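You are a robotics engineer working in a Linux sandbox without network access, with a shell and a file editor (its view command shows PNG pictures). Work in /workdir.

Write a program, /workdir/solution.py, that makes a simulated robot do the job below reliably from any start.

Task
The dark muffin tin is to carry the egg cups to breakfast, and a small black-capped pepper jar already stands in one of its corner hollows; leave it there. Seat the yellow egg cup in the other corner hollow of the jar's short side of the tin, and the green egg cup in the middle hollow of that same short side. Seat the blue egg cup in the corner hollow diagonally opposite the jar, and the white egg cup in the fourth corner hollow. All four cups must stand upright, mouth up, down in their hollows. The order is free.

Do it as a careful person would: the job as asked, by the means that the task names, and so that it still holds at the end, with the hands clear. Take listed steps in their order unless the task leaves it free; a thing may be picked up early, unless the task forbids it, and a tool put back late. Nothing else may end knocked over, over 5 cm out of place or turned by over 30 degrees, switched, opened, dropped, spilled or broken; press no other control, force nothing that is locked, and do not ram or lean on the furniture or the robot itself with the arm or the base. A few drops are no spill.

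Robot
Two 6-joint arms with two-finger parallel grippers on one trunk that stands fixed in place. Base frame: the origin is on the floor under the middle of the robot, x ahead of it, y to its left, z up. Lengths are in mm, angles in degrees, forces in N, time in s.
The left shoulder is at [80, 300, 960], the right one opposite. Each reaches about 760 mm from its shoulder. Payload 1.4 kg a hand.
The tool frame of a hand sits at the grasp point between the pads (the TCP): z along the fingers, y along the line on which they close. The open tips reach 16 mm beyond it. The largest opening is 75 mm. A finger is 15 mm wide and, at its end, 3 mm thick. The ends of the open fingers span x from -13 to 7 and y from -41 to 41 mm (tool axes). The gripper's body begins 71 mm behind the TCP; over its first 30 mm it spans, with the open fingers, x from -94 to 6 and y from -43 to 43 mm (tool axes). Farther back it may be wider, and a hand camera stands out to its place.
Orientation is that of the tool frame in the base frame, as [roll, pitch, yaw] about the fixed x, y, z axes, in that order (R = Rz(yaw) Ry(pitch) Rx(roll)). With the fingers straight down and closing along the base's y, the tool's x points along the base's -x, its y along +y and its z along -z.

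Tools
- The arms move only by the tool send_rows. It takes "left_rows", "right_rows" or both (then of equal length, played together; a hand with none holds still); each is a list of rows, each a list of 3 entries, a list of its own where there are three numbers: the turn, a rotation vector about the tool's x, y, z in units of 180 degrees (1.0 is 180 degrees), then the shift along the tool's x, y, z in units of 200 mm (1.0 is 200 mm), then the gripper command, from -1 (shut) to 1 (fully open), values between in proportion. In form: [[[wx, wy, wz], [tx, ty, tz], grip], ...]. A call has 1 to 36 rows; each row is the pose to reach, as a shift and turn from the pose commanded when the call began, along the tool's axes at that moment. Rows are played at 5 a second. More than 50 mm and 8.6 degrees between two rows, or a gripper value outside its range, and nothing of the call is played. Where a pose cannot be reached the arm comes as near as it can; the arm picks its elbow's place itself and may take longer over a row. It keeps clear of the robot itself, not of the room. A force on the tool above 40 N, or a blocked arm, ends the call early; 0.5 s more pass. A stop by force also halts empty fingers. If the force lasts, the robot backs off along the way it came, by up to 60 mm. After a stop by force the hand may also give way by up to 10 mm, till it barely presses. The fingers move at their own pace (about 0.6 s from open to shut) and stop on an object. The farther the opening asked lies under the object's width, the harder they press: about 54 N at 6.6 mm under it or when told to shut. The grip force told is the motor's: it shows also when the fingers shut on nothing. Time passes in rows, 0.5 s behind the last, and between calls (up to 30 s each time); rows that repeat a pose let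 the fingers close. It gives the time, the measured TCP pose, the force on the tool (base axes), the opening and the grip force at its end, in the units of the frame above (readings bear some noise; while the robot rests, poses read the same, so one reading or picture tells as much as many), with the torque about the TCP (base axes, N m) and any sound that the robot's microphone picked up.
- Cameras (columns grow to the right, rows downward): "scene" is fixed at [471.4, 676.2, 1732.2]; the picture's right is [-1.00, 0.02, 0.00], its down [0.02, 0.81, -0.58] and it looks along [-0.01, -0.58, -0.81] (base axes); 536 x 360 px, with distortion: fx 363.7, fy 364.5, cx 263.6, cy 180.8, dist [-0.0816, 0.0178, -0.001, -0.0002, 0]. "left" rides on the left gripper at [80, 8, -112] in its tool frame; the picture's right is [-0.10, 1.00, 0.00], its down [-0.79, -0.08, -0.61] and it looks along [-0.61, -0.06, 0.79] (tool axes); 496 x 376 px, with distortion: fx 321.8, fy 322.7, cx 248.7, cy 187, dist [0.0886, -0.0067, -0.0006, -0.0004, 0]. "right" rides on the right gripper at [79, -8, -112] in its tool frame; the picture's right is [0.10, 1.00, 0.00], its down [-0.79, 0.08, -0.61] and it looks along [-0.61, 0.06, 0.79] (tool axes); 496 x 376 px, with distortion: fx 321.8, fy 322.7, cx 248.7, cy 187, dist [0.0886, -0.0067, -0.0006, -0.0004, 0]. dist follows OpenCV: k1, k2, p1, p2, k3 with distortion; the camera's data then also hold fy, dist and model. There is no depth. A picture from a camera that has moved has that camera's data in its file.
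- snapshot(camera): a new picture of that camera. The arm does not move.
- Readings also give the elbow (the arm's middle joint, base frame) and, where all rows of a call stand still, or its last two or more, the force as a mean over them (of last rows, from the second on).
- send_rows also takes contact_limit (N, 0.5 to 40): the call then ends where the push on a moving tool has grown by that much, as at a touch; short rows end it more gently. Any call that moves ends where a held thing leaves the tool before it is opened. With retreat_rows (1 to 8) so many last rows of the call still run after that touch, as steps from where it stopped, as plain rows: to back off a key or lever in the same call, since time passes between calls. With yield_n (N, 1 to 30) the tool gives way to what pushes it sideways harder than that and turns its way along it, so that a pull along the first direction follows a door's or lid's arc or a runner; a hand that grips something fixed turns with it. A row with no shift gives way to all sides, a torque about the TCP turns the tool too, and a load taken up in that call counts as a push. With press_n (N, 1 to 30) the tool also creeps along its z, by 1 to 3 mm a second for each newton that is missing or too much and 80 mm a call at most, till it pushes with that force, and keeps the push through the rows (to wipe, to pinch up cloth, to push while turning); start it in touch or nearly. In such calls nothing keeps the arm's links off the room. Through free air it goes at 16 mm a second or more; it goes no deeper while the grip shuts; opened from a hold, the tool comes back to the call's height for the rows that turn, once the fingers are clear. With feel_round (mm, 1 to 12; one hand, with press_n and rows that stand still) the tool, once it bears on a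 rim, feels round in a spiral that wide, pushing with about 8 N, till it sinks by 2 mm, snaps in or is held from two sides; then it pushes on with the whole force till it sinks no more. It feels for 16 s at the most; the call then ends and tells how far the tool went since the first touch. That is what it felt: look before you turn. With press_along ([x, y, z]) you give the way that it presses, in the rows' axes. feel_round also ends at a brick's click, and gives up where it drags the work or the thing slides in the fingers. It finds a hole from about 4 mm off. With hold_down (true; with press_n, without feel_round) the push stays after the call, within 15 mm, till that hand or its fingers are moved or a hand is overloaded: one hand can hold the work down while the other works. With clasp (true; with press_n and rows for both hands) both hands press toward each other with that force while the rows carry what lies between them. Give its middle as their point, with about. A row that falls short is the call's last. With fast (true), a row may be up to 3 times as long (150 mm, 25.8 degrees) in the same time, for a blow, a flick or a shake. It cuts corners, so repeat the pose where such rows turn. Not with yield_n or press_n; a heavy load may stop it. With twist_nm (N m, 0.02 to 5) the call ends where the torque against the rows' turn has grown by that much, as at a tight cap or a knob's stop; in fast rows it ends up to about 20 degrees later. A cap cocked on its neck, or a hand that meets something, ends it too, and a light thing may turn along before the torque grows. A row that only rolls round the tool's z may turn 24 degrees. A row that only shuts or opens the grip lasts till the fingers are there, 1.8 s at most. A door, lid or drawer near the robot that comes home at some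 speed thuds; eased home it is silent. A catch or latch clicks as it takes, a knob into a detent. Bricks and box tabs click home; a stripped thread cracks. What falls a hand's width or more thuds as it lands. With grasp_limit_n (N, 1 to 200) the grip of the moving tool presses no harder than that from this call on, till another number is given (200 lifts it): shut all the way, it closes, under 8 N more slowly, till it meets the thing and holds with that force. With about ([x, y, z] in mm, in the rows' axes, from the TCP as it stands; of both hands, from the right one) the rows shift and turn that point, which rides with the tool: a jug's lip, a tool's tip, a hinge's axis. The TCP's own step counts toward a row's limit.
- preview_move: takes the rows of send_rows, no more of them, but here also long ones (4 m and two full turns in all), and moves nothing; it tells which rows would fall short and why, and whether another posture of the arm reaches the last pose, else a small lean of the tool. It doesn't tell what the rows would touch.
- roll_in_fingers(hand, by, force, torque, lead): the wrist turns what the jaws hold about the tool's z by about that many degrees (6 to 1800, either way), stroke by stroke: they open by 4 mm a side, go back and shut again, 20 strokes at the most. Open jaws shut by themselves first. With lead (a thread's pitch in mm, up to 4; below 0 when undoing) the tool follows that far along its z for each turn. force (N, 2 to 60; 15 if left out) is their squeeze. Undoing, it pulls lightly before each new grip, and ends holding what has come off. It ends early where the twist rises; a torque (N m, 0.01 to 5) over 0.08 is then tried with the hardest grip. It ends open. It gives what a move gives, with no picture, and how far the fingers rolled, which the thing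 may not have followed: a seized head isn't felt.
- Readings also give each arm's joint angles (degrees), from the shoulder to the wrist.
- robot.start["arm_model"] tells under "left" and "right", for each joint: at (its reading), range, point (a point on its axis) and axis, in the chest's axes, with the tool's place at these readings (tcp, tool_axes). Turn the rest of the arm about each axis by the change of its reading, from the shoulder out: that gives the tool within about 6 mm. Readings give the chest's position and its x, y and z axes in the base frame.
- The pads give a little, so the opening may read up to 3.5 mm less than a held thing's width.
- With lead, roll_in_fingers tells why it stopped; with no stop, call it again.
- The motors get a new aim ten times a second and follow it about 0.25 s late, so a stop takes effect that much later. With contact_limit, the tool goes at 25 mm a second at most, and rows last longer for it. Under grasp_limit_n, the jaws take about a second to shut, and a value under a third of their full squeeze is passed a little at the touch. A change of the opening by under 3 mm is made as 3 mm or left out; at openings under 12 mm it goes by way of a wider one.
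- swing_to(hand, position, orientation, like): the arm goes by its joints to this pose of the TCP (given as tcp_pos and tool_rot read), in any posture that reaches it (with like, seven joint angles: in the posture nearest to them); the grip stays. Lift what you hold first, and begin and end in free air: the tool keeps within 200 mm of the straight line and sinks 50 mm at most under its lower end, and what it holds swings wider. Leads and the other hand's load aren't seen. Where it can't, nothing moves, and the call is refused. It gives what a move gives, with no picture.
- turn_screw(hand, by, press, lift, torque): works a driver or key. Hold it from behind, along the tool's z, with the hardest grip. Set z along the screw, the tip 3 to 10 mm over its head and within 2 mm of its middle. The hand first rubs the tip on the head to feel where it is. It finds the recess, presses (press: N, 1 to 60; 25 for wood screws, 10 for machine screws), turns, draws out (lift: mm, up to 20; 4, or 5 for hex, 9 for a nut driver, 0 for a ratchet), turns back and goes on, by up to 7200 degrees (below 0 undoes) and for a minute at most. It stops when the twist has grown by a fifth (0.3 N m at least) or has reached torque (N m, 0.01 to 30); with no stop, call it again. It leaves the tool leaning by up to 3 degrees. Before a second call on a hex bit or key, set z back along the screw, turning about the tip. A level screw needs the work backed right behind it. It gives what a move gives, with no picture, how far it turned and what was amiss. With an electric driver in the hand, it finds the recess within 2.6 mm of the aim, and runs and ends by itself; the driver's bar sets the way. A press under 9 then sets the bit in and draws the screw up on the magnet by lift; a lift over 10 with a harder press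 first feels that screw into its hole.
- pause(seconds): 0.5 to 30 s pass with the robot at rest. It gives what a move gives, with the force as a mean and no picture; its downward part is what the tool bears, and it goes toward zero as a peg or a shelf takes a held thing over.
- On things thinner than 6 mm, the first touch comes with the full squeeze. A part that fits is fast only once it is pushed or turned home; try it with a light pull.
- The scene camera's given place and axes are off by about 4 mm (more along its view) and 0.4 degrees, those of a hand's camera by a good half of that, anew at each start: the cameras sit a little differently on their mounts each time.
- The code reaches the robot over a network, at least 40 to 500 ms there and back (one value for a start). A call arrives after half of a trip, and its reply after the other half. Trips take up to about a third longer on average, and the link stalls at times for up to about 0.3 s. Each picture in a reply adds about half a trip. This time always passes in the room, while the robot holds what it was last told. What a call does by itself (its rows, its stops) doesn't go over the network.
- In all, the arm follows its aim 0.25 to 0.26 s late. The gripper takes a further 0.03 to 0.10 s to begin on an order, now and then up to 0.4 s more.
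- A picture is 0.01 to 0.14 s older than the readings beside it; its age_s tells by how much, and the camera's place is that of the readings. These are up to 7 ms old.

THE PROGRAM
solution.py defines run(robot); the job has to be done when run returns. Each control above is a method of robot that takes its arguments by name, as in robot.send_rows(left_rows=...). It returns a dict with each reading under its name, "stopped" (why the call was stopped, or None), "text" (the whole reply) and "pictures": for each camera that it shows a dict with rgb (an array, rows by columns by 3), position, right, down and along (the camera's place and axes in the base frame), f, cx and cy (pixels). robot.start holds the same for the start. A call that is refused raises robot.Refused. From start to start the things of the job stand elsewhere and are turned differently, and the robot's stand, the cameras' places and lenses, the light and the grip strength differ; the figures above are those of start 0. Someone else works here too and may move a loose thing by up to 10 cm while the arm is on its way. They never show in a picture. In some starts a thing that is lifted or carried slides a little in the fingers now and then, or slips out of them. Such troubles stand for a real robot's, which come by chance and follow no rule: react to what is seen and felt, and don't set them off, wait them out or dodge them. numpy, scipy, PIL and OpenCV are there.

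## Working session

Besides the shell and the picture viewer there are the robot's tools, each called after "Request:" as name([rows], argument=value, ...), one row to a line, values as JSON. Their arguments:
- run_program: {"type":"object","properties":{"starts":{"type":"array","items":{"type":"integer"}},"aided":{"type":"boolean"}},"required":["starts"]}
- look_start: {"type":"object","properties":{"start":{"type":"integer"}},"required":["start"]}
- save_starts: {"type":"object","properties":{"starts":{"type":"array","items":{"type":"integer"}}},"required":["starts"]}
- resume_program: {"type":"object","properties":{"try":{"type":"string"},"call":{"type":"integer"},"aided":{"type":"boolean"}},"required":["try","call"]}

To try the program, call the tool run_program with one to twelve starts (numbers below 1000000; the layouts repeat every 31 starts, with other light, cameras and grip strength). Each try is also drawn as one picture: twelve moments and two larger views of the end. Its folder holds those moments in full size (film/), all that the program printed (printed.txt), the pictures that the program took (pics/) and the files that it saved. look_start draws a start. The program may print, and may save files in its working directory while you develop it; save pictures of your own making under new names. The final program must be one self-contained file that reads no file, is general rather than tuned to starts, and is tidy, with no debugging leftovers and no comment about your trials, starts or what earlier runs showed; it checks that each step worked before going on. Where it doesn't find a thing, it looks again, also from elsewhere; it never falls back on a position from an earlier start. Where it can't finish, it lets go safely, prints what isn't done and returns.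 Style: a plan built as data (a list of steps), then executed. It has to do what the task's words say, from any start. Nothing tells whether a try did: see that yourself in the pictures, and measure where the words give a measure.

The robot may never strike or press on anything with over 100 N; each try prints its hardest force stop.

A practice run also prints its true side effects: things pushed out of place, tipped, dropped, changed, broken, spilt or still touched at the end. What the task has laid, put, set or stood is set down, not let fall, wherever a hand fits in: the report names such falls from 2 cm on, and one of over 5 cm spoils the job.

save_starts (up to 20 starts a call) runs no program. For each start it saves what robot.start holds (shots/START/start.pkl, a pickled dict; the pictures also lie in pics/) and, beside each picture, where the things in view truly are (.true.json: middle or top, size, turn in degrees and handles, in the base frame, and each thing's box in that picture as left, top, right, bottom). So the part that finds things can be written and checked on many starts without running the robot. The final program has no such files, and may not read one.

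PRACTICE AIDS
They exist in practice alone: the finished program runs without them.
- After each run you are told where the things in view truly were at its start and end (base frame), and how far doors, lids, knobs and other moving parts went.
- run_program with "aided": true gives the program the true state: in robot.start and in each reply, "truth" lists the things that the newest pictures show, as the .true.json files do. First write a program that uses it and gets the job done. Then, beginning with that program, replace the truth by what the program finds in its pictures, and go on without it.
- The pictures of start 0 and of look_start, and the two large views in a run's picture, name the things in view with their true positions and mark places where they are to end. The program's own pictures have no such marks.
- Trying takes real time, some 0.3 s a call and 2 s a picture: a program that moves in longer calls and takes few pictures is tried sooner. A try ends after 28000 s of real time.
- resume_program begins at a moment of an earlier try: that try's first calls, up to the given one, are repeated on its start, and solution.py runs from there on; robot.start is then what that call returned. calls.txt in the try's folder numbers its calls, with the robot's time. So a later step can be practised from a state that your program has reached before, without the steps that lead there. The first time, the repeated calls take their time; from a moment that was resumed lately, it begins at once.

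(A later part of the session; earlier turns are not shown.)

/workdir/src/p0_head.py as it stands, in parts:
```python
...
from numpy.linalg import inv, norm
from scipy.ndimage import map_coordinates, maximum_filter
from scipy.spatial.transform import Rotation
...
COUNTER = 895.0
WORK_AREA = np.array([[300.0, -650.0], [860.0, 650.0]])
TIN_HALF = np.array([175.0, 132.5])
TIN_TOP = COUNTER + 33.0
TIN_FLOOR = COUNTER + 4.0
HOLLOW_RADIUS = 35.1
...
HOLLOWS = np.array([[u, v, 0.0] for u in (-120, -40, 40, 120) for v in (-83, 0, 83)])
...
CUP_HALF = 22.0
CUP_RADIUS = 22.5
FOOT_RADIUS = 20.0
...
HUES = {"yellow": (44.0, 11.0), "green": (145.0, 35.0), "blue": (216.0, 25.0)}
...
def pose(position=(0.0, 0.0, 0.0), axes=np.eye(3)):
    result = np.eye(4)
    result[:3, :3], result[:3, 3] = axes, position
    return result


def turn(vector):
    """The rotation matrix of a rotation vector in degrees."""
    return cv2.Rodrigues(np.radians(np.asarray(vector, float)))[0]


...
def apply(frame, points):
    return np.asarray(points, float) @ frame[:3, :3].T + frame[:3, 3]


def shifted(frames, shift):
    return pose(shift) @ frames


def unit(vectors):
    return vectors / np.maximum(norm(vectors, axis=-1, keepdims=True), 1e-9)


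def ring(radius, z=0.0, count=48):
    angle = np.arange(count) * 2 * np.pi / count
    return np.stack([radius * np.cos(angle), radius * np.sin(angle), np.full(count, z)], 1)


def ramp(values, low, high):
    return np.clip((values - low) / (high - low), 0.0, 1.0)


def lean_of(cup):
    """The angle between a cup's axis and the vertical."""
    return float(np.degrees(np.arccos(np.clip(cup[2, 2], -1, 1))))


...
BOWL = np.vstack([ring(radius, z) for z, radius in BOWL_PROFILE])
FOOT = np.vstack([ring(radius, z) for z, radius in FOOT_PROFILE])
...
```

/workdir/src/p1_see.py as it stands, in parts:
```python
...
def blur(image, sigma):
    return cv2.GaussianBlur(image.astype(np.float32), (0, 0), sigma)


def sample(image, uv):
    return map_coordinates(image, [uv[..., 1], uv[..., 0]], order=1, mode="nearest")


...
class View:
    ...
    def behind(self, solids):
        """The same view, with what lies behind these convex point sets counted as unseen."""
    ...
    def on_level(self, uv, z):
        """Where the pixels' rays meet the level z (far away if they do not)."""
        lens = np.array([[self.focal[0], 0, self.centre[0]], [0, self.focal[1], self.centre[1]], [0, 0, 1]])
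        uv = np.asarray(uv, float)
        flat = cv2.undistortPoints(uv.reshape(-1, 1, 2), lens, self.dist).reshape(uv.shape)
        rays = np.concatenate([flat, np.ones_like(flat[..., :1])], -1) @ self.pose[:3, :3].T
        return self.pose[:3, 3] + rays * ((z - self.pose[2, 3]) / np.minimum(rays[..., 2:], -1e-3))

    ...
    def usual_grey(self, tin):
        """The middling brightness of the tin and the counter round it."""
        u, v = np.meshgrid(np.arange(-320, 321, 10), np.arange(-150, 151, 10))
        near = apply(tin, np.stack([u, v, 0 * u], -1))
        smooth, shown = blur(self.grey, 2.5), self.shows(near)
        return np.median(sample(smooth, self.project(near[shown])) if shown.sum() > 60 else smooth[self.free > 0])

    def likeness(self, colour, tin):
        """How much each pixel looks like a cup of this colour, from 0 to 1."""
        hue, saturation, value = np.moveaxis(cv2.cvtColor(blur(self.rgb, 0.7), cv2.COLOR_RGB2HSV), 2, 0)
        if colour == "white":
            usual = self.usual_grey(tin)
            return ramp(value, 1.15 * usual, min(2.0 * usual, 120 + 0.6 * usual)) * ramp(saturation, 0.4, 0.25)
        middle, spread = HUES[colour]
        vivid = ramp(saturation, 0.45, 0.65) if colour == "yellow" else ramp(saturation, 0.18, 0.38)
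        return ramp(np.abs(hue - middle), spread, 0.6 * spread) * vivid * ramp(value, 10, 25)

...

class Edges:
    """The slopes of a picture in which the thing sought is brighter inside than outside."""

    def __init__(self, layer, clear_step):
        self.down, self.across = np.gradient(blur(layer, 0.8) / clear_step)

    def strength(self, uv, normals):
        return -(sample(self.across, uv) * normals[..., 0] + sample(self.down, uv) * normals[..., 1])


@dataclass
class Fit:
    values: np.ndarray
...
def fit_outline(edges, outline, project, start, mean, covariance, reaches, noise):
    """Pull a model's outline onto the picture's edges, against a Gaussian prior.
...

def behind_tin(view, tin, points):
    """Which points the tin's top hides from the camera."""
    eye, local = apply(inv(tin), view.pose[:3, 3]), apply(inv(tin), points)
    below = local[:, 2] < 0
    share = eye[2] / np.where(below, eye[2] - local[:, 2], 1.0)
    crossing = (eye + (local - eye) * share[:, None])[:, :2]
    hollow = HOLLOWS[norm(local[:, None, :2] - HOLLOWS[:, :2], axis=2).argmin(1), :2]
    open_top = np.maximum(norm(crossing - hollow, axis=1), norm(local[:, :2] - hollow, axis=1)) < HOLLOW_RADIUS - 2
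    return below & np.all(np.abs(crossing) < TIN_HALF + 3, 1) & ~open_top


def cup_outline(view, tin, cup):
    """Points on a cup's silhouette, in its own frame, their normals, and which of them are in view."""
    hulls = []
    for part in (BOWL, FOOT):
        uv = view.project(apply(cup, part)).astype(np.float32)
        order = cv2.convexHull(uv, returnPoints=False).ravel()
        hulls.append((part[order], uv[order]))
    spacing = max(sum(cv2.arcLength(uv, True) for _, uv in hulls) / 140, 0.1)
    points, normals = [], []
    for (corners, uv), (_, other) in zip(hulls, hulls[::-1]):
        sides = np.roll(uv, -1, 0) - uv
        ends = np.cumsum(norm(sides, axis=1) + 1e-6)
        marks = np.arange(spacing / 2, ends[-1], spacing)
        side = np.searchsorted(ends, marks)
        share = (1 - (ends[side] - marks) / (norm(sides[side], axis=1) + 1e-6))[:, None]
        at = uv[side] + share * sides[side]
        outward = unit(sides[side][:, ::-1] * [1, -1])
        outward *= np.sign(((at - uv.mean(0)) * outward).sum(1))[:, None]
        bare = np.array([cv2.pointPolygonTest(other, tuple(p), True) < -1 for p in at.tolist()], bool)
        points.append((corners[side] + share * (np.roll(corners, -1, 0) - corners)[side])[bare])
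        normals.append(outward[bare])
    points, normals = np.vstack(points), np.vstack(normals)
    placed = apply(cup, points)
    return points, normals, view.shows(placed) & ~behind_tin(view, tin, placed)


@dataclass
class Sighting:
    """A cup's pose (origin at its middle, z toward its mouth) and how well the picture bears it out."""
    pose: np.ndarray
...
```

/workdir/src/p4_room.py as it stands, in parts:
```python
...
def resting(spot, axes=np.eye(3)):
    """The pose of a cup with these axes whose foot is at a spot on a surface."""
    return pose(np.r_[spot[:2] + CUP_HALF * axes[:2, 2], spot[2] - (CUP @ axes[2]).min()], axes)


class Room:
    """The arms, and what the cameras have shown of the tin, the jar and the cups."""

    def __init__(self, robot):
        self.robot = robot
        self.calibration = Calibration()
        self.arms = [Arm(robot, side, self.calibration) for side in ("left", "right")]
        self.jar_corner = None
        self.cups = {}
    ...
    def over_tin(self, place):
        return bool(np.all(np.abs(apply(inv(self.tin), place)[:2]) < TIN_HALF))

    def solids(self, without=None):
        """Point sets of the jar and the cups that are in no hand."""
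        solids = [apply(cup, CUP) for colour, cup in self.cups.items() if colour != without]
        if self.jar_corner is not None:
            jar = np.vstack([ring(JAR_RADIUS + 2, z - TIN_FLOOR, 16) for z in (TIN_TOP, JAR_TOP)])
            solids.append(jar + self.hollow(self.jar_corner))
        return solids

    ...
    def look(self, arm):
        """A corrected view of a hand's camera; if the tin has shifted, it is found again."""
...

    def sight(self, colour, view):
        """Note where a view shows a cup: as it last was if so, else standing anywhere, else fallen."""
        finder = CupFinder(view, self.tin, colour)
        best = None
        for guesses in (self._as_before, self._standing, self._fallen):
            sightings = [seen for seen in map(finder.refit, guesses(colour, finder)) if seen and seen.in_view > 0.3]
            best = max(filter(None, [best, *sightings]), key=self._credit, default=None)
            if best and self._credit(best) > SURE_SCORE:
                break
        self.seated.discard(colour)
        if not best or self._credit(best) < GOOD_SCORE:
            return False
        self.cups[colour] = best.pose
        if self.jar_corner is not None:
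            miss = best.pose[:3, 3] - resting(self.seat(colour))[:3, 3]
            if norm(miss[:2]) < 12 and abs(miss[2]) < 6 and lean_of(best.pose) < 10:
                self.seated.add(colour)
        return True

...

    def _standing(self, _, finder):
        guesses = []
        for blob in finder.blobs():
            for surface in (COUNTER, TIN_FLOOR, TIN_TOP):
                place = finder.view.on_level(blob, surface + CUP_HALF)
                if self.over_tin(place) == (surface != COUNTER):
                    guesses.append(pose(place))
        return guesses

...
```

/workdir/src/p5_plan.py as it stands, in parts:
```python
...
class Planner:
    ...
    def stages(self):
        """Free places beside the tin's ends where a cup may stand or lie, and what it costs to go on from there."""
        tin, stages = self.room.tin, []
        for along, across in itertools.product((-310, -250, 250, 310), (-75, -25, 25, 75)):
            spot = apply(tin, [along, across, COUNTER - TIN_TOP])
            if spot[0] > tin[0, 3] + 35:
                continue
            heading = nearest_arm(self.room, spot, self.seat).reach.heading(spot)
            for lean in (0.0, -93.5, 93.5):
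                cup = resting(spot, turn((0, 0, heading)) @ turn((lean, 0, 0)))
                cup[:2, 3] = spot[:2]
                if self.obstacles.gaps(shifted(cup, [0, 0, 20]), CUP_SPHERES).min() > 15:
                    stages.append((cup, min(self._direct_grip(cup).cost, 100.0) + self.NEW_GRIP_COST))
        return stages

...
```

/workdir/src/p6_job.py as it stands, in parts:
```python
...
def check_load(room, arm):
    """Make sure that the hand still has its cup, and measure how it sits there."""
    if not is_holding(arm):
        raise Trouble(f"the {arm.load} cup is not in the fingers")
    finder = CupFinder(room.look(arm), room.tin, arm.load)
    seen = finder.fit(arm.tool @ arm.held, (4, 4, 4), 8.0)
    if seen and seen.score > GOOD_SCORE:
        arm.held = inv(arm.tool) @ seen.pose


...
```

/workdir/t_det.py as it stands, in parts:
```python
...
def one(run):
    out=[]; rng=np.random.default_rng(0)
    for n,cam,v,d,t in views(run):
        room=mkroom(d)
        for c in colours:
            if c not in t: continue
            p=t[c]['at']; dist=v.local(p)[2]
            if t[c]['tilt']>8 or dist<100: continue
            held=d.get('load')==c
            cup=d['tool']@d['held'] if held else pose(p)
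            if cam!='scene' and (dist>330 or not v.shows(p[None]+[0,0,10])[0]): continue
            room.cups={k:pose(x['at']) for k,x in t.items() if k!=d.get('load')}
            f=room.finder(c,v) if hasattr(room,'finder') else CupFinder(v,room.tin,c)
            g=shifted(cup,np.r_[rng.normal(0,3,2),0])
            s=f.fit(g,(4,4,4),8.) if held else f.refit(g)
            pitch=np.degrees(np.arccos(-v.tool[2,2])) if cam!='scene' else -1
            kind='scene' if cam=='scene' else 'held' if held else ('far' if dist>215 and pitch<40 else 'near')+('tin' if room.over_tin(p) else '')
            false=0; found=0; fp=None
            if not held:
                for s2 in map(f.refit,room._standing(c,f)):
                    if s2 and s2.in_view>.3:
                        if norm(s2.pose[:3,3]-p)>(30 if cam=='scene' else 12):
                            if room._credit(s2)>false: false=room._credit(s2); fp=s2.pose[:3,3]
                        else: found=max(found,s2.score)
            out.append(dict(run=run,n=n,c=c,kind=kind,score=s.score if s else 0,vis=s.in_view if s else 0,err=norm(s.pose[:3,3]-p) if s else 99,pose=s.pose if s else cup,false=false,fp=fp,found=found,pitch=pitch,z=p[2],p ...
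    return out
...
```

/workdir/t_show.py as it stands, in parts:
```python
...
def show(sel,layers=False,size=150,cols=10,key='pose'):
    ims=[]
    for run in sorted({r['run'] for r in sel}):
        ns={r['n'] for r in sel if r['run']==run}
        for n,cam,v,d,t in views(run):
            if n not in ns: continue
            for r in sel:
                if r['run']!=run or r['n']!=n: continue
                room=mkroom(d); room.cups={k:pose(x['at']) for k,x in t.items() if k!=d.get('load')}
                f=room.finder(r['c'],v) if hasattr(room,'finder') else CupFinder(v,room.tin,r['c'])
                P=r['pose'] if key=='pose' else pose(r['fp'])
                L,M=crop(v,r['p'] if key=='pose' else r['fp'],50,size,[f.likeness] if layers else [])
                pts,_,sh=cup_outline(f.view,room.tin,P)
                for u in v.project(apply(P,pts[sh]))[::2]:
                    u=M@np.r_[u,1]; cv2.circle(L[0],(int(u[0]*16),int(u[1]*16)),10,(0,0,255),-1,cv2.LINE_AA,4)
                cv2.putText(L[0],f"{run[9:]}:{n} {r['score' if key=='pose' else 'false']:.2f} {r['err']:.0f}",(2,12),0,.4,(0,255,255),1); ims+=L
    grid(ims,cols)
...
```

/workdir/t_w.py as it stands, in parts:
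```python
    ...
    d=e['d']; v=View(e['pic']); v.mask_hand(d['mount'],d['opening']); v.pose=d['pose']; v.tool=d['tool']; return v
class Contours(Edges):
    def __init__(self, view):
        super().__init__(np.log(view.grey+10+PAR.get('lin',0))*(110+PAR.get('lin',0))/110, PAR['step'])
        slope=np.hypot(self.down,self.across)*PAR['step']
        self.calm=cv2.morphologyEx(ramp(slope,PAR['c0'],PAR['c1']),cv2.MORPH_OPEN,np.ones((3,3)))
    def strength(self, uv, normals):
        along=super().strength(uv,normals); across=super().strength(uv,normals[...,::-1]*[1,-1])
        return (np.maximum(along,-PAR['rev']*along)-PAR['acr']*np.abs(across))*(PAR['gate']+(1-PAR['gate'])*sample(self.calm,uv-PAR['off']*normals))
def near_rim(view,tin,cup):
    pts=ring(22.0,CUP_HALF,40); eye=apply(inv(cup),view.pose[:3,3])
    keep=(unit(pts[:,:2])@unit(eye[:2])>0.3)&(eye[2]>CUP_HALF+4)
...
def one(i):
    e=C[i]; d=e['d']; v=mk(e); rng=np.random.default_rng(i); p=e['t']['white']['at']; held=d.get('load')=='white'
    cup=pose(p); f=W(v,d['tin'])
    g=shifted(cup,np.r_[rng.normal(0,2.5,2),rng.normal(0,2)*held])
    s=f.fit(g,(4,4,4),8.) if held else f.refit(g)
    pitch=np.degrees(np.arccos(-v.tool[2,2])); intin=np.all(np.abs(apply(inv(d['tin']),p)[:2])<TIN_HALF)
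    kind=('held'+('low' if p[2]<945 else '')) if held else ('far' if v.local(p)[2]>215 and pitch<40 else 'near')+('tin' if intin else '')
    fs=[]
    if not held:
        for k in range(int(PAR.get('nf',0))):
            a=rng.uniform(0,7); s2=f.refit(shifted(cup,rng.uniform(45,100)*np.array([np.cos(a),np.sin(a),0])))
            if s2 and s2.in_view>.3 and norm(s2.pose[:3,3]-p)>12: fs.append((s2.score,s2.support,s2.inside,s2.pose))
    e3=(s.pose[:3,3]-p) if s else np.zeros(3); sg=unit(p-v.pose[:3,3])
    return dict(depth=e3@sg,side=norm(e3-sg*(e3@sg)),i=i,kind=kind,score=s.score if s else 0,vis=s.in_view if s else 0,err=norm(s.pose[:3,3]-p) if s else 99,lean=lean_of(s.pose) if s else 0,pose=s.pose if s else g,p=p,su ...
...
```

```bash
cd /workdir && python3 - <<'EOF'
s=open('src/p1_see.py').read()
a=s.index("    def likeness(self, colour, tin):"); b=s.index("class Edges:")
s=s[:a].rstrip()+"\n\n\n"+s[b:]
s=s.replace('''@dataclass
class Fit:''','''class Contours(Edges):
    """Edges that may be brighter on either side, but have to run the way that is expected."""

    def strength(self, uv, normals):
        along, askew = super().strength(uv, normals), super().strength(uv, normals[..., ::-1] * [1, -1])
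        return np.maximum(along, -0.7 * along) - np.abs(askew)


@dataclass
class Fit:''')
a=s.index("def behind_tin(")
s=s[:a]+'''def behind_tin(view, tin, points):
    """Which points the tin hides from the camera."""
    eye, local = apply(inv(tin), view.pose[:3, 3]), apply(inv(tin), points)
    share = np.clip(eye[2] / np.maximum(eye[2] - local[..., 2:], 1e-3), 0, 1)
    crossing, place = (eye + (local - eye) * share)[..., :2], local[..., :2]
    hollow = HOLLOWS[norm(place[..., None, :] - HOLLOWS[:, :2], axis=-1).argmin(-1), :2]
    open_top = np.maximum(norm(crossing - hollow, axis=-1), norm(place - hollow, axis=-1)) < HOLLOW_RADIUS - 2
    within = np.all(np.abs(crossing) < TIN_HALF + 3, -1) | np.all(np.abs(place) < TIN_HALF - 10, -1)
    return (local[..., 2] < 0) & within & ~open_top


def silhouette(view, cup):
    """Points on a cup's silhouette, in its own frame, and their normals in the picture."""
    hulls = []
    for part in (BOWL, FOOT):
        uv = view.project(apply(cup, part)).astype(np.float32)
        order = cv2.convexHull(uv, returnPoints=False).ravel()
        hulls.append((part[order], uv[order]))
    spacing = max(sum(cv2.arcLength(uv, True) for _, uv in hulls) / 140, 0.1)
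    points, normals = [], []
    for (corners, uv), (_, other) in zip(hulls, hulls[::-1]):
        sides = np.roll(uv, -1, 0) - uv
        ends = np.cumsum(norm(sides, axis=1) + 1e-6)
        marks = np.arange(spacing / 2, ends[-1], spacing)
        side = np.searchsorted(ends, marks)
        share = (1 - (ends[side] - marks) / (norm(sides[side], axis=1) + 1e-6))[:, None]
        at = uv[side] + share * sides[side]
        outward = unit(sides[side][:, ::-1] * [1, -1])
        outward *= np.sign(((at - uv.mean(0)) * outward).sum(1))[:, None]
        bare = np.array([cv2.pointPolygonTest(other, tuple(p), True) < -1 for p in at.tolist()], bool)
        points.append((corners[side] + share * (np.roll(corners, -1, 0) - corners)[side])[bare])
        normals.append(outward[bare])
    return np.vstack(points), np.vstack(normals)


@dataclass
class Sighting:
    """A cup's pose (origin at its middle, z toward its mouth) and how well the picture bears it out."""
    pose: np.ndarray
    score: float
    in_view: float


class CupFinder:
    """Finds a cup in one view as a patch of its colour; others are point sets that may hide it."""

    CORE = np.vstack([ring(0.75 * r, z, 10) for z, r in ((20, 22.0), (10, 17.5), (0, 13.0), (-20, 20.0))])
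    CHANNELS = {"yellow": (-0.6, 1.6, -1), "green": (-1, 1, 0), "blue": (-1, 0, 1), "white": (0, 0.3, 0.7)}

    def __init__(self, view, tin, colour, others):
        self.view, self.tin, self.others = view, tin, others
        self.likeness = self._likeness(colour).astype(np.float32)
        self.edges = self._edges(view.rgb @ np.array(self.CHANNELS[colour], np.float32))

    def _likeness(self, colour):
        """How much each pixel looks like the cup, from 0 to 1."""
        hue, saturation, value = np.moveaxis(cv2.cvtColor(blur(self.view.rgb, 0.7), cv2.COLOR_RGB2HSV), 2, 0)
        if colour == "white":
            usual = self.view.usual_grey(self.tin)
            return ramp(value, 1.1 * usual, min(2.0 * usual, 120 + 0.6 * usual)) * ramp(saturation, 0.4, 0.25)
        middle, spread = HUES[colour]
        vivid = ramp(saturation, 0.45, 0.65) if colour == "yellow" else ramp(saturation, 0.18, 0.38)
        return ramp(np.abs(hue - middle), spread, 0.6 * spread) * vivid * ramp(value, 10, 25)

    def _edges(self, layer):
        sure = layer[self.likeness > 0.7]
        return Edges(layer, 0.07 * max(np.median(sure) if len(sure) else 0.0, 20.0))

    def _outline(self, cup):
        return silhouette(self.view, cup)

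    def _evidence(self, uv, normals, size):
        """For outline points that are roughly in place, how much the picture looks like a cup's edge there."""
        return sample(self.likeness, uv - 0.13 * size * normals) - sample(self.likeness, uv + 0.15 * size * normals)

    def _score(self, uv, normals, size, support):
        step = normals * max(1.5, 0.08 * size)
        inside, outside = (sample(self.likeness, at).mean() for at in (uv - step, uv + 1.5 * step))
        return 0.5 * (inside - outside) + 0.5 * support * ramp(inside, 0.1, 0.4)

    def blobs(self, count):
        """The pixels where the colour makes a patch of a cup's size, the clearest first."""
        view = self.view
        rows, columns = np.indices(view.shape)
        places = view.on_level(np.stack([columns, rows], -1), COUNTER + CUP_HALF)
        size = FOOT_RADIUS * view.focal[0] / np.maximum(view.local(places)[..., 2], 50.0)
        usable = np.all((places[..., :2] > WORK_AREA[0]) & (places[..., :2] < WORK_AREA[1]), -1)
        free = view.free.astype(np.float32)
        score = np.zeros(view.shape, np.float32)
        for radius in 3.0 * 1.25 ** np.arange(15):
            band = usable & (np.abs(np.log(size / radius)) <= np.log(1.25) / 2)
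            if not band.any():
                continue
            span = np.arange(-int(2.2 * radius), int(2.2 * radius) + 1)
            distance = np.hypot(*np.meshgrid(span, span)) / radius
            means = []
            for kernel in (distance < 0.95, (distance > 1.5) & (distance < 2.2)):
                kernel = (kernel / kernel.sum()).astype(np.float32)
                total, cover = (cv2.filter2D(image, -1, kernel, borderType=cv2.BORDER_CONSTANT)
                                for image in (self.likeness * free, free))
                means.append(total / np.maximum(cover, 0.6))
            score[band] = (means[0] - 1.5 * means[1])[band]
        peaks = np.argwhere((score == maximum_filter(score, 9)) & (score > 0.1))
        found = []
        for row, column in sorted(peaks, key=lambda at: -score[tuple(at)]):
            if len(found) < count and all(norm(places[row, column] - places[r, c]) > 35 for c, r in found):
                found.append((column, row))
        return found

    def fit(self, guess, place_spread, lean_spread):
        """Fit the cup's outline round a guessed pose; the spreads say how far to trust the guess."""
        depth = self.view.local(guess[:3, 3])[2]
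        if depth < 60:
            return None
        view = self.view.behind(solid for solid in self.others if self.view.local(solid)[:, 2].mean() < depth - 25)
        size, spread = CUP_RADIUS * view.focal[0] / depth, np.r_[place_spread, lean_spread, lean_spread]

        def shows(points):
            return view.shows(points) & ~behind_tin(view, self.tin, points)

        def placed(values):
            return shifted(guess @ pose(axes=turn((values[3], values[4], 0))), values[:3])

        def outline(values):
            points, normals = self._outline(placed(values))
            shown = shows(apply(placed(values), points))
            return points[shown], normals[shown]

        def project(values, points):
            return view.project(apply(placed(values), points))

        start = np.r_[self._best_shift(guess, spread[:3], shows, size), 0, 0]
        reaches = [max(2.0, share * size) for share in (0.2, 0.15, 0.12, 0.1, 0.07, 0.04, 0.04)]
        fit = fit_outline(self.edges, outline, project, start, np.zeros(5), np.diag(spread ** 2), reaches, 1.5)
        if fit is None:
            return None
        cup, (points, normals) = placed(fit.values), outline(fit.values)
        if len(points) < 12:
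            return None
        score = self._score(project(fit.values, points), normals, size, fit.support)
        return Sighting(cup, float(score), len(points) / len(self._outline(cup)[0]))

    def refit(self, guess):
        """Fit a cup that rests about as guessed; one that stands is taken to stand straight."""
        place, lean = ((8, 8, 3), 0.5) if lean_of(guess) < 5 else ((8, 8, 5), 12.0)
        seen = self.fit(guess, place, lean)
        return seen and self.fit(seen.pose, np.divide(place, 2), lean / 2)

    def _best_shift(self, guess, spread, shows, size):
        """The shift of the guess, across the line of sight, that the picture bears out best."""
        view = self.view
        points, normals = (part[::2] for part in self._outline(guess))
        sight = unit(guess[:3, 3] - view.pose[:3, 3])
        across = unit(np.cross(sight, view.pose[:3, 1]))
        plane = np.stack([across, np.cross(sight, across)])
        seen = plane @ np.diag(spread ** 2) @ plane.T
        steps = np.array(list(itertools.product(np.linspace(-2.5, 2.5, 21), repeat=2)))
        shifts = steps @ np.linalg.cholesky(seen).T @ inv(seen) @ plane @ np.diag(spread ** 2)
        edge, core = (apply(guess, part) + shifts[:, None] for part in (points, self.CORE))
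        on_edge = np.where(shows(edge), self._evidence(view.project(edge), normals, size), 0.3)
        filled = np.where(shows(core), sample(self.likeness, view.project(core)), 0.4)
        return shifts[(on_edge.mean(1) + 0.4 * filled.mean(1) - 0.01 * (steps ** 2).sum(1)).argmax()]


class WhiteCupFinder(CupFinder):
    """From near by, a shaded white cup is no brighter than the wall or the counter: it is known by its contours."""

    RIM = ring(CUP_RADIUS - 0.5, CUP_HALF, 40)

    def _likeness(self, colour):
        return cv2.morphologyEx(super()._likeness(colour), cv2.MORPH_OPEN, np.ones((5, 5)))

    def _edges(self, layer):
        return Contours(layer, 0.035 * self.view.usual_grey(self.tin))

    def _outline(self, cup):
        """The silhouette, and the near side of the rim if the mouth is in view."""
        eye = apply(inv(cup), self.view.pose[:3, 3])
        rim = self.RIM[(unit(self.RIM[:, :2]) @ unit(eye[:2]) > 0.3) & (eye[2] > CUP_HALF + 4)]
        uv, ahead = (self.view.project(apply(cup, at)) for at in (rim, rim + 0.01 * np.cross([0, 0, 1], rim)))
        points, normals = silhouette(self.view, cup)
        return np.vstack([points, rim]), np.vstack([normals, unit(ahead - uv)[:, ::-1] * [1, -1]])

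    def _evidence(self, uv, normals, size):
        return np.clip(np.max([self.edges.strength(uv + step * normals, normals) for step in (-2, 0, 2)], 0), 0, 1)

    def _score(self, uv, normals, size, support):
        inside = sample(self.likeness, uv - 0.12 * size * normals).mean()
        return support * (0.5 + 0.5 * ramp(inside, 0.02, 0.2)) - 0.05
'''
open('src/p1_see.py','w').write(s)

s=open('src/p4_room.py').read()
s=s.replace('''        finder = CupFinder(view, self.tin, colour)
        best = None''','''        finder = self.finder(colour, view)
        best = None''')
s=s.replace('''    def sight(self, colour, view):''','''    def finder(self, colour, view):
        kind = WhiteCupFinder if colour == "white" and view.tool is not None else CupFinder
        return kind(view, self.tin, colour, self.solids(without=colour))

    def sight(self, colour, view):''')
a=s.index("    def _standing(")
s=s[:a]+'''    def _spots(self, finder, count):
        """Spots on the counter, on the tin and in its hollows where a cup would cover a patch of its colour."""
        hollows = self.hollow(HOLLOWS)
        for blob in finder.blobs(count):
            for surface in (COUNTER, TIN_FLOOR, TIN_TOP):
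                spot = finder.view.on_level(blob, surface + CUP_HALF) - [0, 0, CUP_HALF]
                misses = norm(hollows - spot, axis=1)
                if surface == TIN_FLOOR and misses.min() < 45:
                    yield hollows[misses.argmin()]
                elif surface != TIN_FLOOR and self.over_tin(spot) == (surface == TIN_TOP):
                    yield spot

    def _standing(self, colour, finder):
        seat = [] if self.jar_corner is None else [self.seat(colour)]
        return [resting(spot) for spot in [*seat, *self._spots(finder, 6)]]

    def _fallen(self, _, finder):
        guesses = []
        for spot in self._spots(finder, 2):
            leans = (20.0, 45.0, LYING, 130.0) if spot[2] == TIN_FLOOR else (LYING,)
            turns = [turn((0, 0, heading)) @ turn((lean, 0, 0)) for lean in leans for heading in range(0, 360, 40)]
            guesses += [lying(spot, axes) for axes in [*turns, turn((180, 0, 0))]]
        return guesses

    def _credit(self, sighting):
        """A sighting counts for less the farther it is from the tin, the less of it shows, and if it has fallen."""
        beyond = np.abs(apply(inv(self.tin), sighting.pose[:3, 3])[:2]) - TIN_HALF
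        return (sighting.score - 0.45 * ramp(norm(np.maximum(beyond, 0)), 170, 320)
                - 0.15 * ramp(sighting.in_view, 0.6, 0.3) - 0.05 * (lean_of(sighting.pose) > 5))
'''
s=s.replace('''class Room:''','''def lying(spot, axes):
    """The pose of a cup with these axes whose middle is over a spot on a surface."""
    return pose(np.r_[spot[:2], resting(spot, axes)[2, 3]], axes)


class Room:''')
open('src/p4_room.py','w').write(s)
s=open('src/p0_head.py').read()
s=s.replace("HUES =","LYING = 86.5\nHUES =")
open('src/p0_head.py','w').write(s)
s=open('src/p5_plan.py').read()
s=s.replace('''            for lean in (0.0, -93.5, 93.5):
                cup = resting(spot, turn((0, 0, heading)) @ turn((lean, 0, 0)))
                cup[:2, 3] = spot[:2]
''','''            for lean in (0.0, -LYING, LYING):
                cup = lying(spot, turn((0, 0, heading)) @ turn((lean, 0, 0)))
''')
open('src/p5_plan.py','w').write(s)
s=open('src/p6_job.py').read()
s=s.replace("finder = CupFinder(room.look(arm), room.tin, arm.load)\n    seen = finder.fit(","seen = room.finder(arm.load, room.look(arm)).fit(")
open('src/p6_job.py','w').write(s)
s=open('t_show.py').read()
s=s.replace("pts,_,sh=cup_outline(f.view,room.tin,P)","pts,_=f._outline(P); sh=v.shows(apply(P,pts))&~behind_tin(v,room.tin,apply(P,pts))")
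open('t_show.py','w').write(s)
s=open('t_det.py').read()
s=s.replace("cup=d['tool']@d['held'] if held else pose(p)","cup=pose(p)").replace("np.r_[rng.normal(0,3,2),0]","np.r_[rng.normal(0,2.5,2),0]")
open('t_det.py','w').write(s)
EOF
time python3 t_det.py white
```

```text
white  scene    n  14 score(0,5,25,50) 0.83 0.85 0.87 0.88 | found 0.83 0.85 0.87 | err(50,90,100) 3.04 4.73 5.21 | false(50,90,100) 0.46 0.50 0.54
white  far      n  10 score(0,5,25,50) 0.91 0.91 0.92 0.93 | found 0.92 0.92 0.93 | err(50,90,100) 1.88 4.01 4.09 | false(50,90,100) 0.58 0.63 0.64
white  near     n  56 score(0,5,25,50) 0.58 0.74 0.80 0.87 | found 0.00 0.00 0.81 | err(50,90,100) 2.96 6.35 9.64 | false(50,90,100) 0.53 0.65 0.78
white  held     n  51 score(0,5,25,50) 0.55 0.64 0.81 0.84 | found 0.00 0.00 0.00 | err(50,90,100) 2.93 4.96 11.25 | false(50,90,100) 0.00 0.00 0.00
white  fartin   n  21 score(0,5,25,50) 0.87 0.88 0.89 0.91 | found 0.00 0.88 0.90 | err(50,90,100) 3.12 4.85 14.96 | false(50,90,100) 0.57 0.65 0.79
white  neartin  n  37 score(0,5,25,50) 0.60 0.80 0.87 0.89 | found 0.00 0.67 0.86 | err(50,90,100) 4.49 5.79 7.02 | false(50,90,100) 0.54 0.65 0.68
real	1m45.570s
user	3m13.467s
sys	0m3.348s
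```

```bash
cd /workdir && python3 t_show.py "r['false']>.6" fl 25
```

```text
38
```

View /workdir/view/z.png

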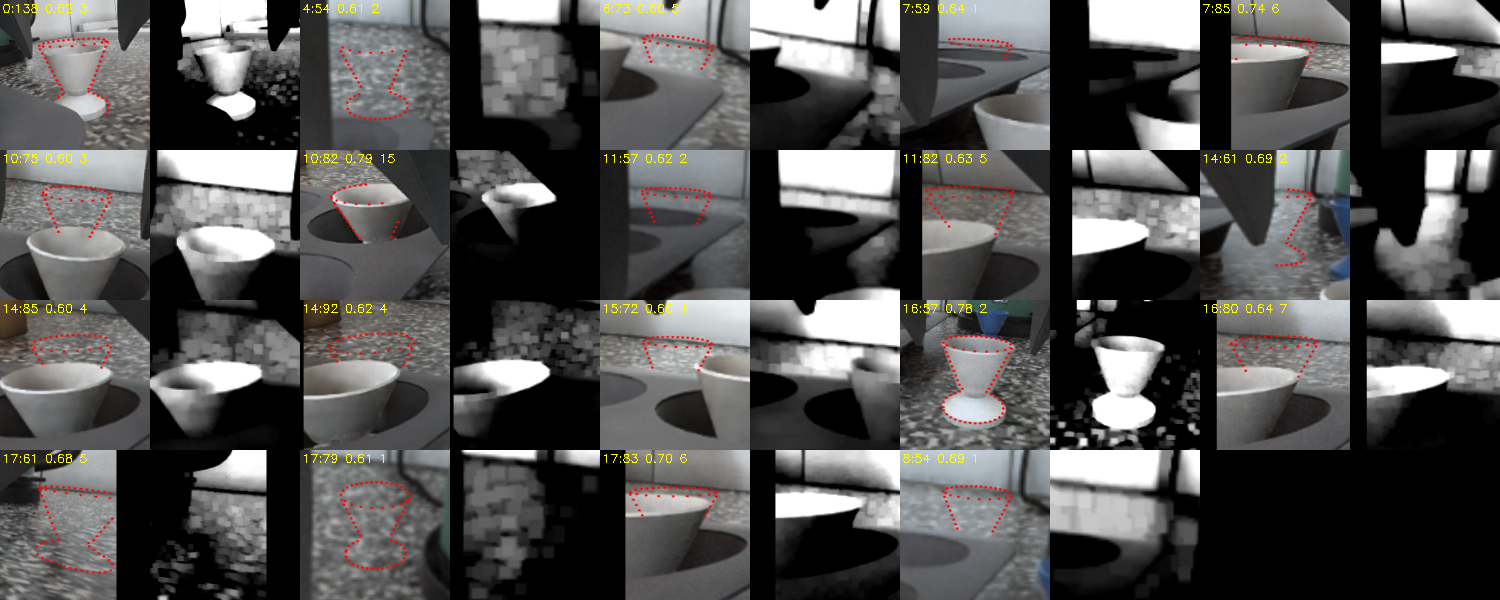

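```bash
cd /workdir && python3 - <<'EOF'
s=open('src/p1_see.py').read()
s=s.replace('''        return np.maximum(along, -0.7 * along) - np.abs(askew)
''','''        return np.maximum(along, -0.7 * along) - np.abs(askew)

    def steadiness(self, uv, normals):
        """The share of an outline along which an edge keeps its sense for a while, as speckles do not."""
        along = super().strength(uv + np.array([-1.5, 0, 1.5])[:, None, None] * normals, normals)
        askew = np.abs(super().strength(uv, normals[:, ::-1] * [1, -1]))
        return ramp(np.abs(uniform_filter1d(along, 11)).max(0) - uniform_filter1d(askew, 11), 0.05, 0.45).mean()
''')
s=s.replace("return support * (0.5 + 0.5 * ramp(inside, 0.02, 0.2)) - 0.05","return 0.5 * (support + self.edges.steadiness(uv, normals)) * (0.5 + 0.5 * ramp(inside, 0.02, 0.2)) - 0.05")
open('src/p1_see.py','w').write(s)
s=open('src/p0_head.py').read()
s=s.replace("map_coordinates, maximum_filter","map_coordinates, maximum_filter, uniform_filter1d")
open('src/p0_head.py','w').write(s)
EOF
time python3 t_det.py white; python3 t_show.py "r['false']>.55" f 30
```

```text
white  scene    n  14 score(0,5,25,50) 0.83 0.85 0.87 0.88 | found 0.83 0.85 0.87 | err(50,90,100) 3.04 4.73 5.21 | false(50,90,100) 0.46 0.50 0.54
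white  far      n  10 score(0,5,25,50) 0.93 0.93 0.94 0.94 | found 0.93 0.93 0.94 | err(50,90,100) 1.88 4.01 4.09 | false(50,90,100) 0.56 0.63 0.64
white  near     n  56 score(0,5,25,50) 0.73 0.79 0.87 0.91 | found 0.00 0.00 0.87 | err(50,90,100) 2.96 6.35 9.64 | false(50,90,100) 0.57 0.70 0.86
white  held     n  51 score(0,5,25,50) 0.56 0.68 0.85 0.88 | found 0.00 0.00 0.00 | err(50,90,100) 2.93 4.96 11.25 | false(50,90,100) 0.00 0.00 0.00
white  fartin   n  21 score(0,5,25,50) 0.91 0.91 0.92 0.93 | found 0.00 0.91 0.93 | err(50,90,100) 3.12 4.85 14.96 | false(50,90,100) 0.57 0.64 0.82
white  neartin  n  37 score(0,5,25,50) 0.69 0.83 0.89 0.91 | found 0.00 0.76 0.89 | err(50,90,100) 4.49 5.79 7.02 | false(50,90,100) 0.54 0.64 0.69
67
real	1m54.609s
user	3m29.707s
sys	0m3.127s
```

View /workdir/view/z.png

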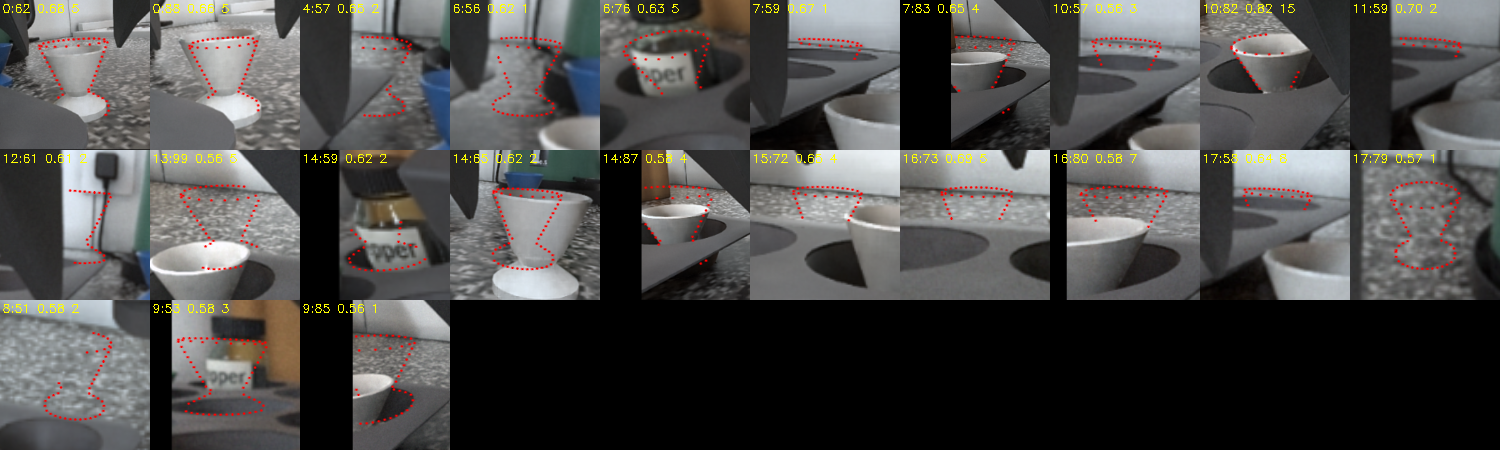

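```bash
cd /workdir && python3 - <<'EOF'
s=open('src/p1_see.py').read()
s=s.replace("return 0.5 * (support + self.edges.steadiness(uv, normals)) * (0.5 + 0.5 * ramp(inside, 0.02, 0.2)) - 0.05","return 0.9 * (support + self.edges.steadiness(uv, normals)) * (0.6 + 0.4 * ramp(inside, 0.02, 0.2)) - 0.82")
open('src/p1_see.py','w').write(s)
EOF
for r in runs/00[89]*; do echo $r $(grep -E "GRIP|SET" $r/debug.txt | awk '{if($3=="GRIP") printf "%s%s/p%d ", substr($4,1,1),$6,$8; else printf "S%s | ", $6}' | cut -c1-150) $(tail -1 $r/debug.txt | awk '{print "cpu", int($4)}'); done; grep -B12 -A6 "PRINT seat" runs/009_start8/debug.txt | cut -c1-170
```

```text
runs/008_start0 l1.1/p21 l1.0/p18 S1.7 | l4.1/p54 S0.8 | l3.4/p51 l3.4/p51 l3.4/p51 l3.4/p51 l3.4/p51 r3.2/p51 S0.8 | l3.4/p51 l3.4/p51 l3.4/p51 l3.4/p51 l3.4/p51 cpu 46
runs/008_start4 l1.2/p21 S1.5 | l2.2/p36 S1.8 | r2.6/p42 S1.3 | r2.3/p36 S0.8 | cpu 21
runs/008_start6 l1.3/p21 S1.8 | l2.8/p45 S0.7 | r3.0/p48 S0.8 | r3.0/p48 S0.8 | cpu 21
runs/008_start7 l1.3/p18 S1.2 | l2.5/p39 S1.2 | r2.8/p45 S1.4 | r2.4/p39 S0.8 | cpu 22
runs/009_start10 l1.3/p24 S1.8 | l2.8/p45 S0.8 | r2.7/p45 S2.0 | r2.3/p33 S0.9 | cpu 21
runs/009_start11 l1.0/p18 S1.6 | l1.2/p21 S1.4 | r2.3/p39 S1.8 | r2.2/p36 S1.1 | cpu 21
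runs/009_start12 l1.2/p21 S1.1 | l2.2/p36 S1.4 | r2.6/p42 S1.0 | r2.7/p42 S0.6 | cpu 20
runs/009_start13 l1.4/p24 l1.0/p18 S2.0 | l2.3/p39 S1.0 | r2.8/p45 S1.1 | r2.1/p36 S1.0 | cpu 23
runs/009_start14 l1.1/p18 S1.4 | l2.4/p39 S0.7 | r3.0/p48 r2.9/p48 S0.5 | r2.4/p39 S0.7 | cpu 26
runs/009_start15 l1.2/p21 S1.0 | l3.1/p48 S0.7 | r2.9/p48 S1.0 | r1.5/p27 S0.9 | cpu 21
runs/009_start16 l1.2/p21 S1.4 | l2.9/p45 S1.2 | r2.7/p45 S1.1 | r2.9/p48 S0.5 | cpu 23
runs/009_start17 l1.6/p27 S2.2 | l2.8/p45 S1.1 | r3.3/p45 S1.8 | r2.9/p48 S0.6 | cpu 24
runs/009_start8 l1.2/p18 S2.4 | l1.5/p27 S1.3 | r2.1/p33 S2.4 | r1.5/p24 r1.0/p18 S1.2 | cpu 22
runs/009_start9 l1.0/p18 S1.0 | l1.9/p33 S1.2 | r2.8/p45 S1.8 | r2.4/p39 S0.7 | cpu 22
[69 t99] play r 6 tool [ 553.2 -152.   977.7] p 35.8 lag [-3.2  0.9  4.7] w 51.8 F [7.5, 1.2, 1.0] 0.1 miss [-0.9  0.8 -5.2]
[70 t99] match right sup 0.88 n 180 x2 2 tin [506.6 -22.2 -90. ] err [ 6.1 -4.8  0.7  0.9  1.9 -3.4]
[70 t99]   sight white True [ 590.5 -141.5  921.8] lean 4 score 0.67 true [595.0, -139.0, 921.0] tilt 0 err [-4.5 -2.5  0.8] seated
[71 t103] play r 9 tool [ 408.4 -260.4 1040.6] p 17.8 lag [-4.1 -3.2  1.2] w 51.8 F [3.5, 0.4, 3.6] 0.0 miss [0.5 1.8 0.6]
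[72 t104] play r 2 tool [ 408.3 -260.5 1040.5] p 17.8 lag [-4.  -3.1  1.3] w 61.7 F [1.9, 1.3, 1.0] 0.0
[73 t104] match right sup 0.77 n 317 x2 4 tin [505.1 -22.2 -90. ] err [ 5.6 -2.5 -0.5  0.3  1.6 -3.5]
[73 t104]   sight blue True [ 555.  -241.6  915.9] lean 0 score 0.99 true [557.0, -240.0, 917.0] tilt 0 err [-2.  -1.6 -1.1] 
[73 t104] GRIP right cost 1.5 pitch 24.0 open 62.0 joints [ 6.9 38.4 49.8 67.8 -0.8 -1.7]
[74 t107] play r 7 tool [ 534.4 -242.2  993.3] p 25.6 lag [ 0.3  0.7 -3.7] w 61.7 F [-6.0, -0.4, -2.5] 0.1 miss [6.2 1.7 6. ]
[75 t109] play r 3 tool [ 526.1 -245.6  982.2] p 23.2 lag [-0.8 -2.1  3.7] w 61.7 F [5.3, 1.4, 2.9] 0.1 miss [-2.1 -1.6 -5.1]
[76 t109] match right sup 0.92 n 79 x2 1 tin [505.  -22.3 -90. ] err [ 6.3 -2.1 -0.3  0.5  1.8 -3.7]
[76 t109]   sight blue False
[76 t109] PRINT seat the blue cup: the blue cup is out of sight
[77 t112] play r 7 tool [ 407.4 -261.7 1043.6] p 18.8 lag [-4.  -0.3  1.1] w 61.7 F [4.0, 0.4, 2.4] 0.1 miss [ 1.4 -2.5  3.6]
[78 t112] match right sup 0.79 n 309 x2 1 tin [504.9 -22.4 -90. ] err [ 6.1 -2.3 -0.4  0.4  1.6 -3.4]
[78 t112]   sight blue True [ 481.8 -277.4  916.6] lean 0 score 0.99 true [486.0, -275.0, 917.0] tilt 0 err [-4.2 -2.4 -0.4] 
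[79 t114] play r 5 tool [ 331.  -287.2 1039.7] p 17.9 lag [-2.4 -0.3  1.9] w 61.7 F [3.1, 0.5, 1.9] 0.2 miss [-1.  -1.8 -0.3]
[80 t114] match right sup 0.83 n 252 x2 0 tin [504.9 -22.4 -90. ] err [ 6.  -2.3 -0.5  0.3  1.5 -3.4]
[80 t114]   sight blue True [ 483.5 -276.7  915.7] lean 0 score 0.99 true [486.0, -275.0, 917.0] tilt 0 err [-2.5 -1.7 -1.3] 
```

```bash
cd /workdir && python3 t_det.py blue,green,yellow 009_start8 009_start11 009_start13 009_start14 009_start16 009_start17 | cut -c1-150; python3 t_show.py "r['vis']>.3 and (r['score']<.7 or r['err']>7)" l 25
```

```text
blue   scene    n   6 score(0,5,25,50) 0.98 0.98 0.98 0.99 | found 0.98 0.98 0.98 | err(50,90,100) 2.00 2.97 3.50 | false(50,90,100) 0.00 0.02 0.03
blue   far      n  11 score(0,5,25,50) 0.95 0.95 0.98 0.98 | found 0.95 0.95 0.97 | err(50,90,100) 1.73 3.19 3.20 | false(50,90,100) 0.00 0.02 0.42
blue   near     n  29 score(0,5,25,50) 0.10 0.92 0.96 0.98 | found 0.00 0.00 0.96 | err(50,90,100) 1.99 3.98 6.44 | false(50,90,100) 0.00 0.60 0.87
blue   held     n  24 score(0,5,25,50) 0.87 0.88 0.93 0.96 | found 0.00 0.00 0.00 | err(50,90,100) 2.09 6.65 7.87 | false(50,90,100) 0.00 0.00 0.00
blue   fartin   n   7 score(0,5,25,50) 0.96 0.97 0.97 0.98 | found 0.96 0.97 0.97 | err(50,90,100) 1.05 1.53 1.73 | false(50,90,100) 0.86 0.89 0.90
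blue   neartin  n   6 score(0,5,25,50) 0.93 0.93 0.94 0.98 | found 0.93 0.93 0.94 | err(50,90,100) 1.67 3.37 3.60 | false(50,90,100) 0.20 0.37 0.51
green  scene    n   6 score(0,5,25,50) 0.90 0.91 0.94 0.95 | found 0.91 0.91 0.94 | err(50,90,100) 0.86 1.66 1.96 | false(50,90,100) 0.40 0.49 0.56
green  far      n  26 score(0,5,25,50) 0.03 0.44 0.86 0.91 | found 0.00 0.20 0.86 | err(50,90,100) 2.68 4.47 6.72 | false(50,90,100) 0.00 0.32 0.39
green  near     n  20 score(0,5,25,50) 0.88 0.88 0.91 0.92 | found 0.89 0.89 0.91 | err(50,90,100) 3.89 6.99 7.92 | false(50,90,100) 0.00 0.26 0.39
green  held     n  24 score(0,5,25,50) 0.89 0.91 0.94 0.96 | found 0.00 0.00 0.00 | err(50,90,100) 2.11 4.85 7.92 | false(50,90,100) 0.00 0.00 0.00
green  fartin   n   8 score(0,5,25,50) 0.84 0.84 0.84 0.85 | found 0.84 0.84 0.85 | err(50,90,100) 5.05 8.29 9.04 | false(50,90,100) 0.28 0.69 0.70
green  neartin  n   9 score(0,5,25,50) 0.72 0.76 0.86 0.97 | found 0.73 0.77 0.86 | err(50,90,100) 2.06 9.15 9.15 | false(50,90,100) 0.25 0.47 0.71
yellow scene    n   6 score(0,5,25,50) 0.82 0.82 0.83 0.87 | found 0.82 0.82 0.84 | err(50,90,100) 0.68 2.88 4.35 | false(50,90,100) 0.29 0.44 0.52
yellow far      n   4 score(0,5,25,50) 0.81 0.81 0.82 0.86 | found 0.81 0.82 0.82 | err(50,90,100) 3.32 3.42 3.46 | false(50,90,100) 0.00 0.00 0.00
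yellow near     n  19 score(0,5,25,50) 0.79 0.81 0.92 0.93 | found 0.79 0.81 0.92 | err(50,90,100) 2.39 3.05 4.34 | false(50,90,100) 0.00 0.00 0.00
yellow held     n  24 score(0,5,25,50) 0.81 0.87 0.93 0.97 | found 0.00 0.00 0.00 | err(50,90,100) 1.86 3.42 4.38 | false(50,90,100) 0.00 0.00 0.00
yellow fartin   n  10 score(0,5,25,50) 0.74 0.77 0.83 0.87 | found 0.74 0.77 0.83 | err(50,90,100) 1.34 3.02 3.31 | false(50,90,100) 0.75 0.84 0.84
yellow neartin  n   8 score(0,5,25,50) 0.46 0.57 0.80 0.89 | found 0.46 0.57 0.80 | err(50,90,100) 1.93 3.28 3.40 | false(50,90,100) 0.00 0.09 0.27
14
```

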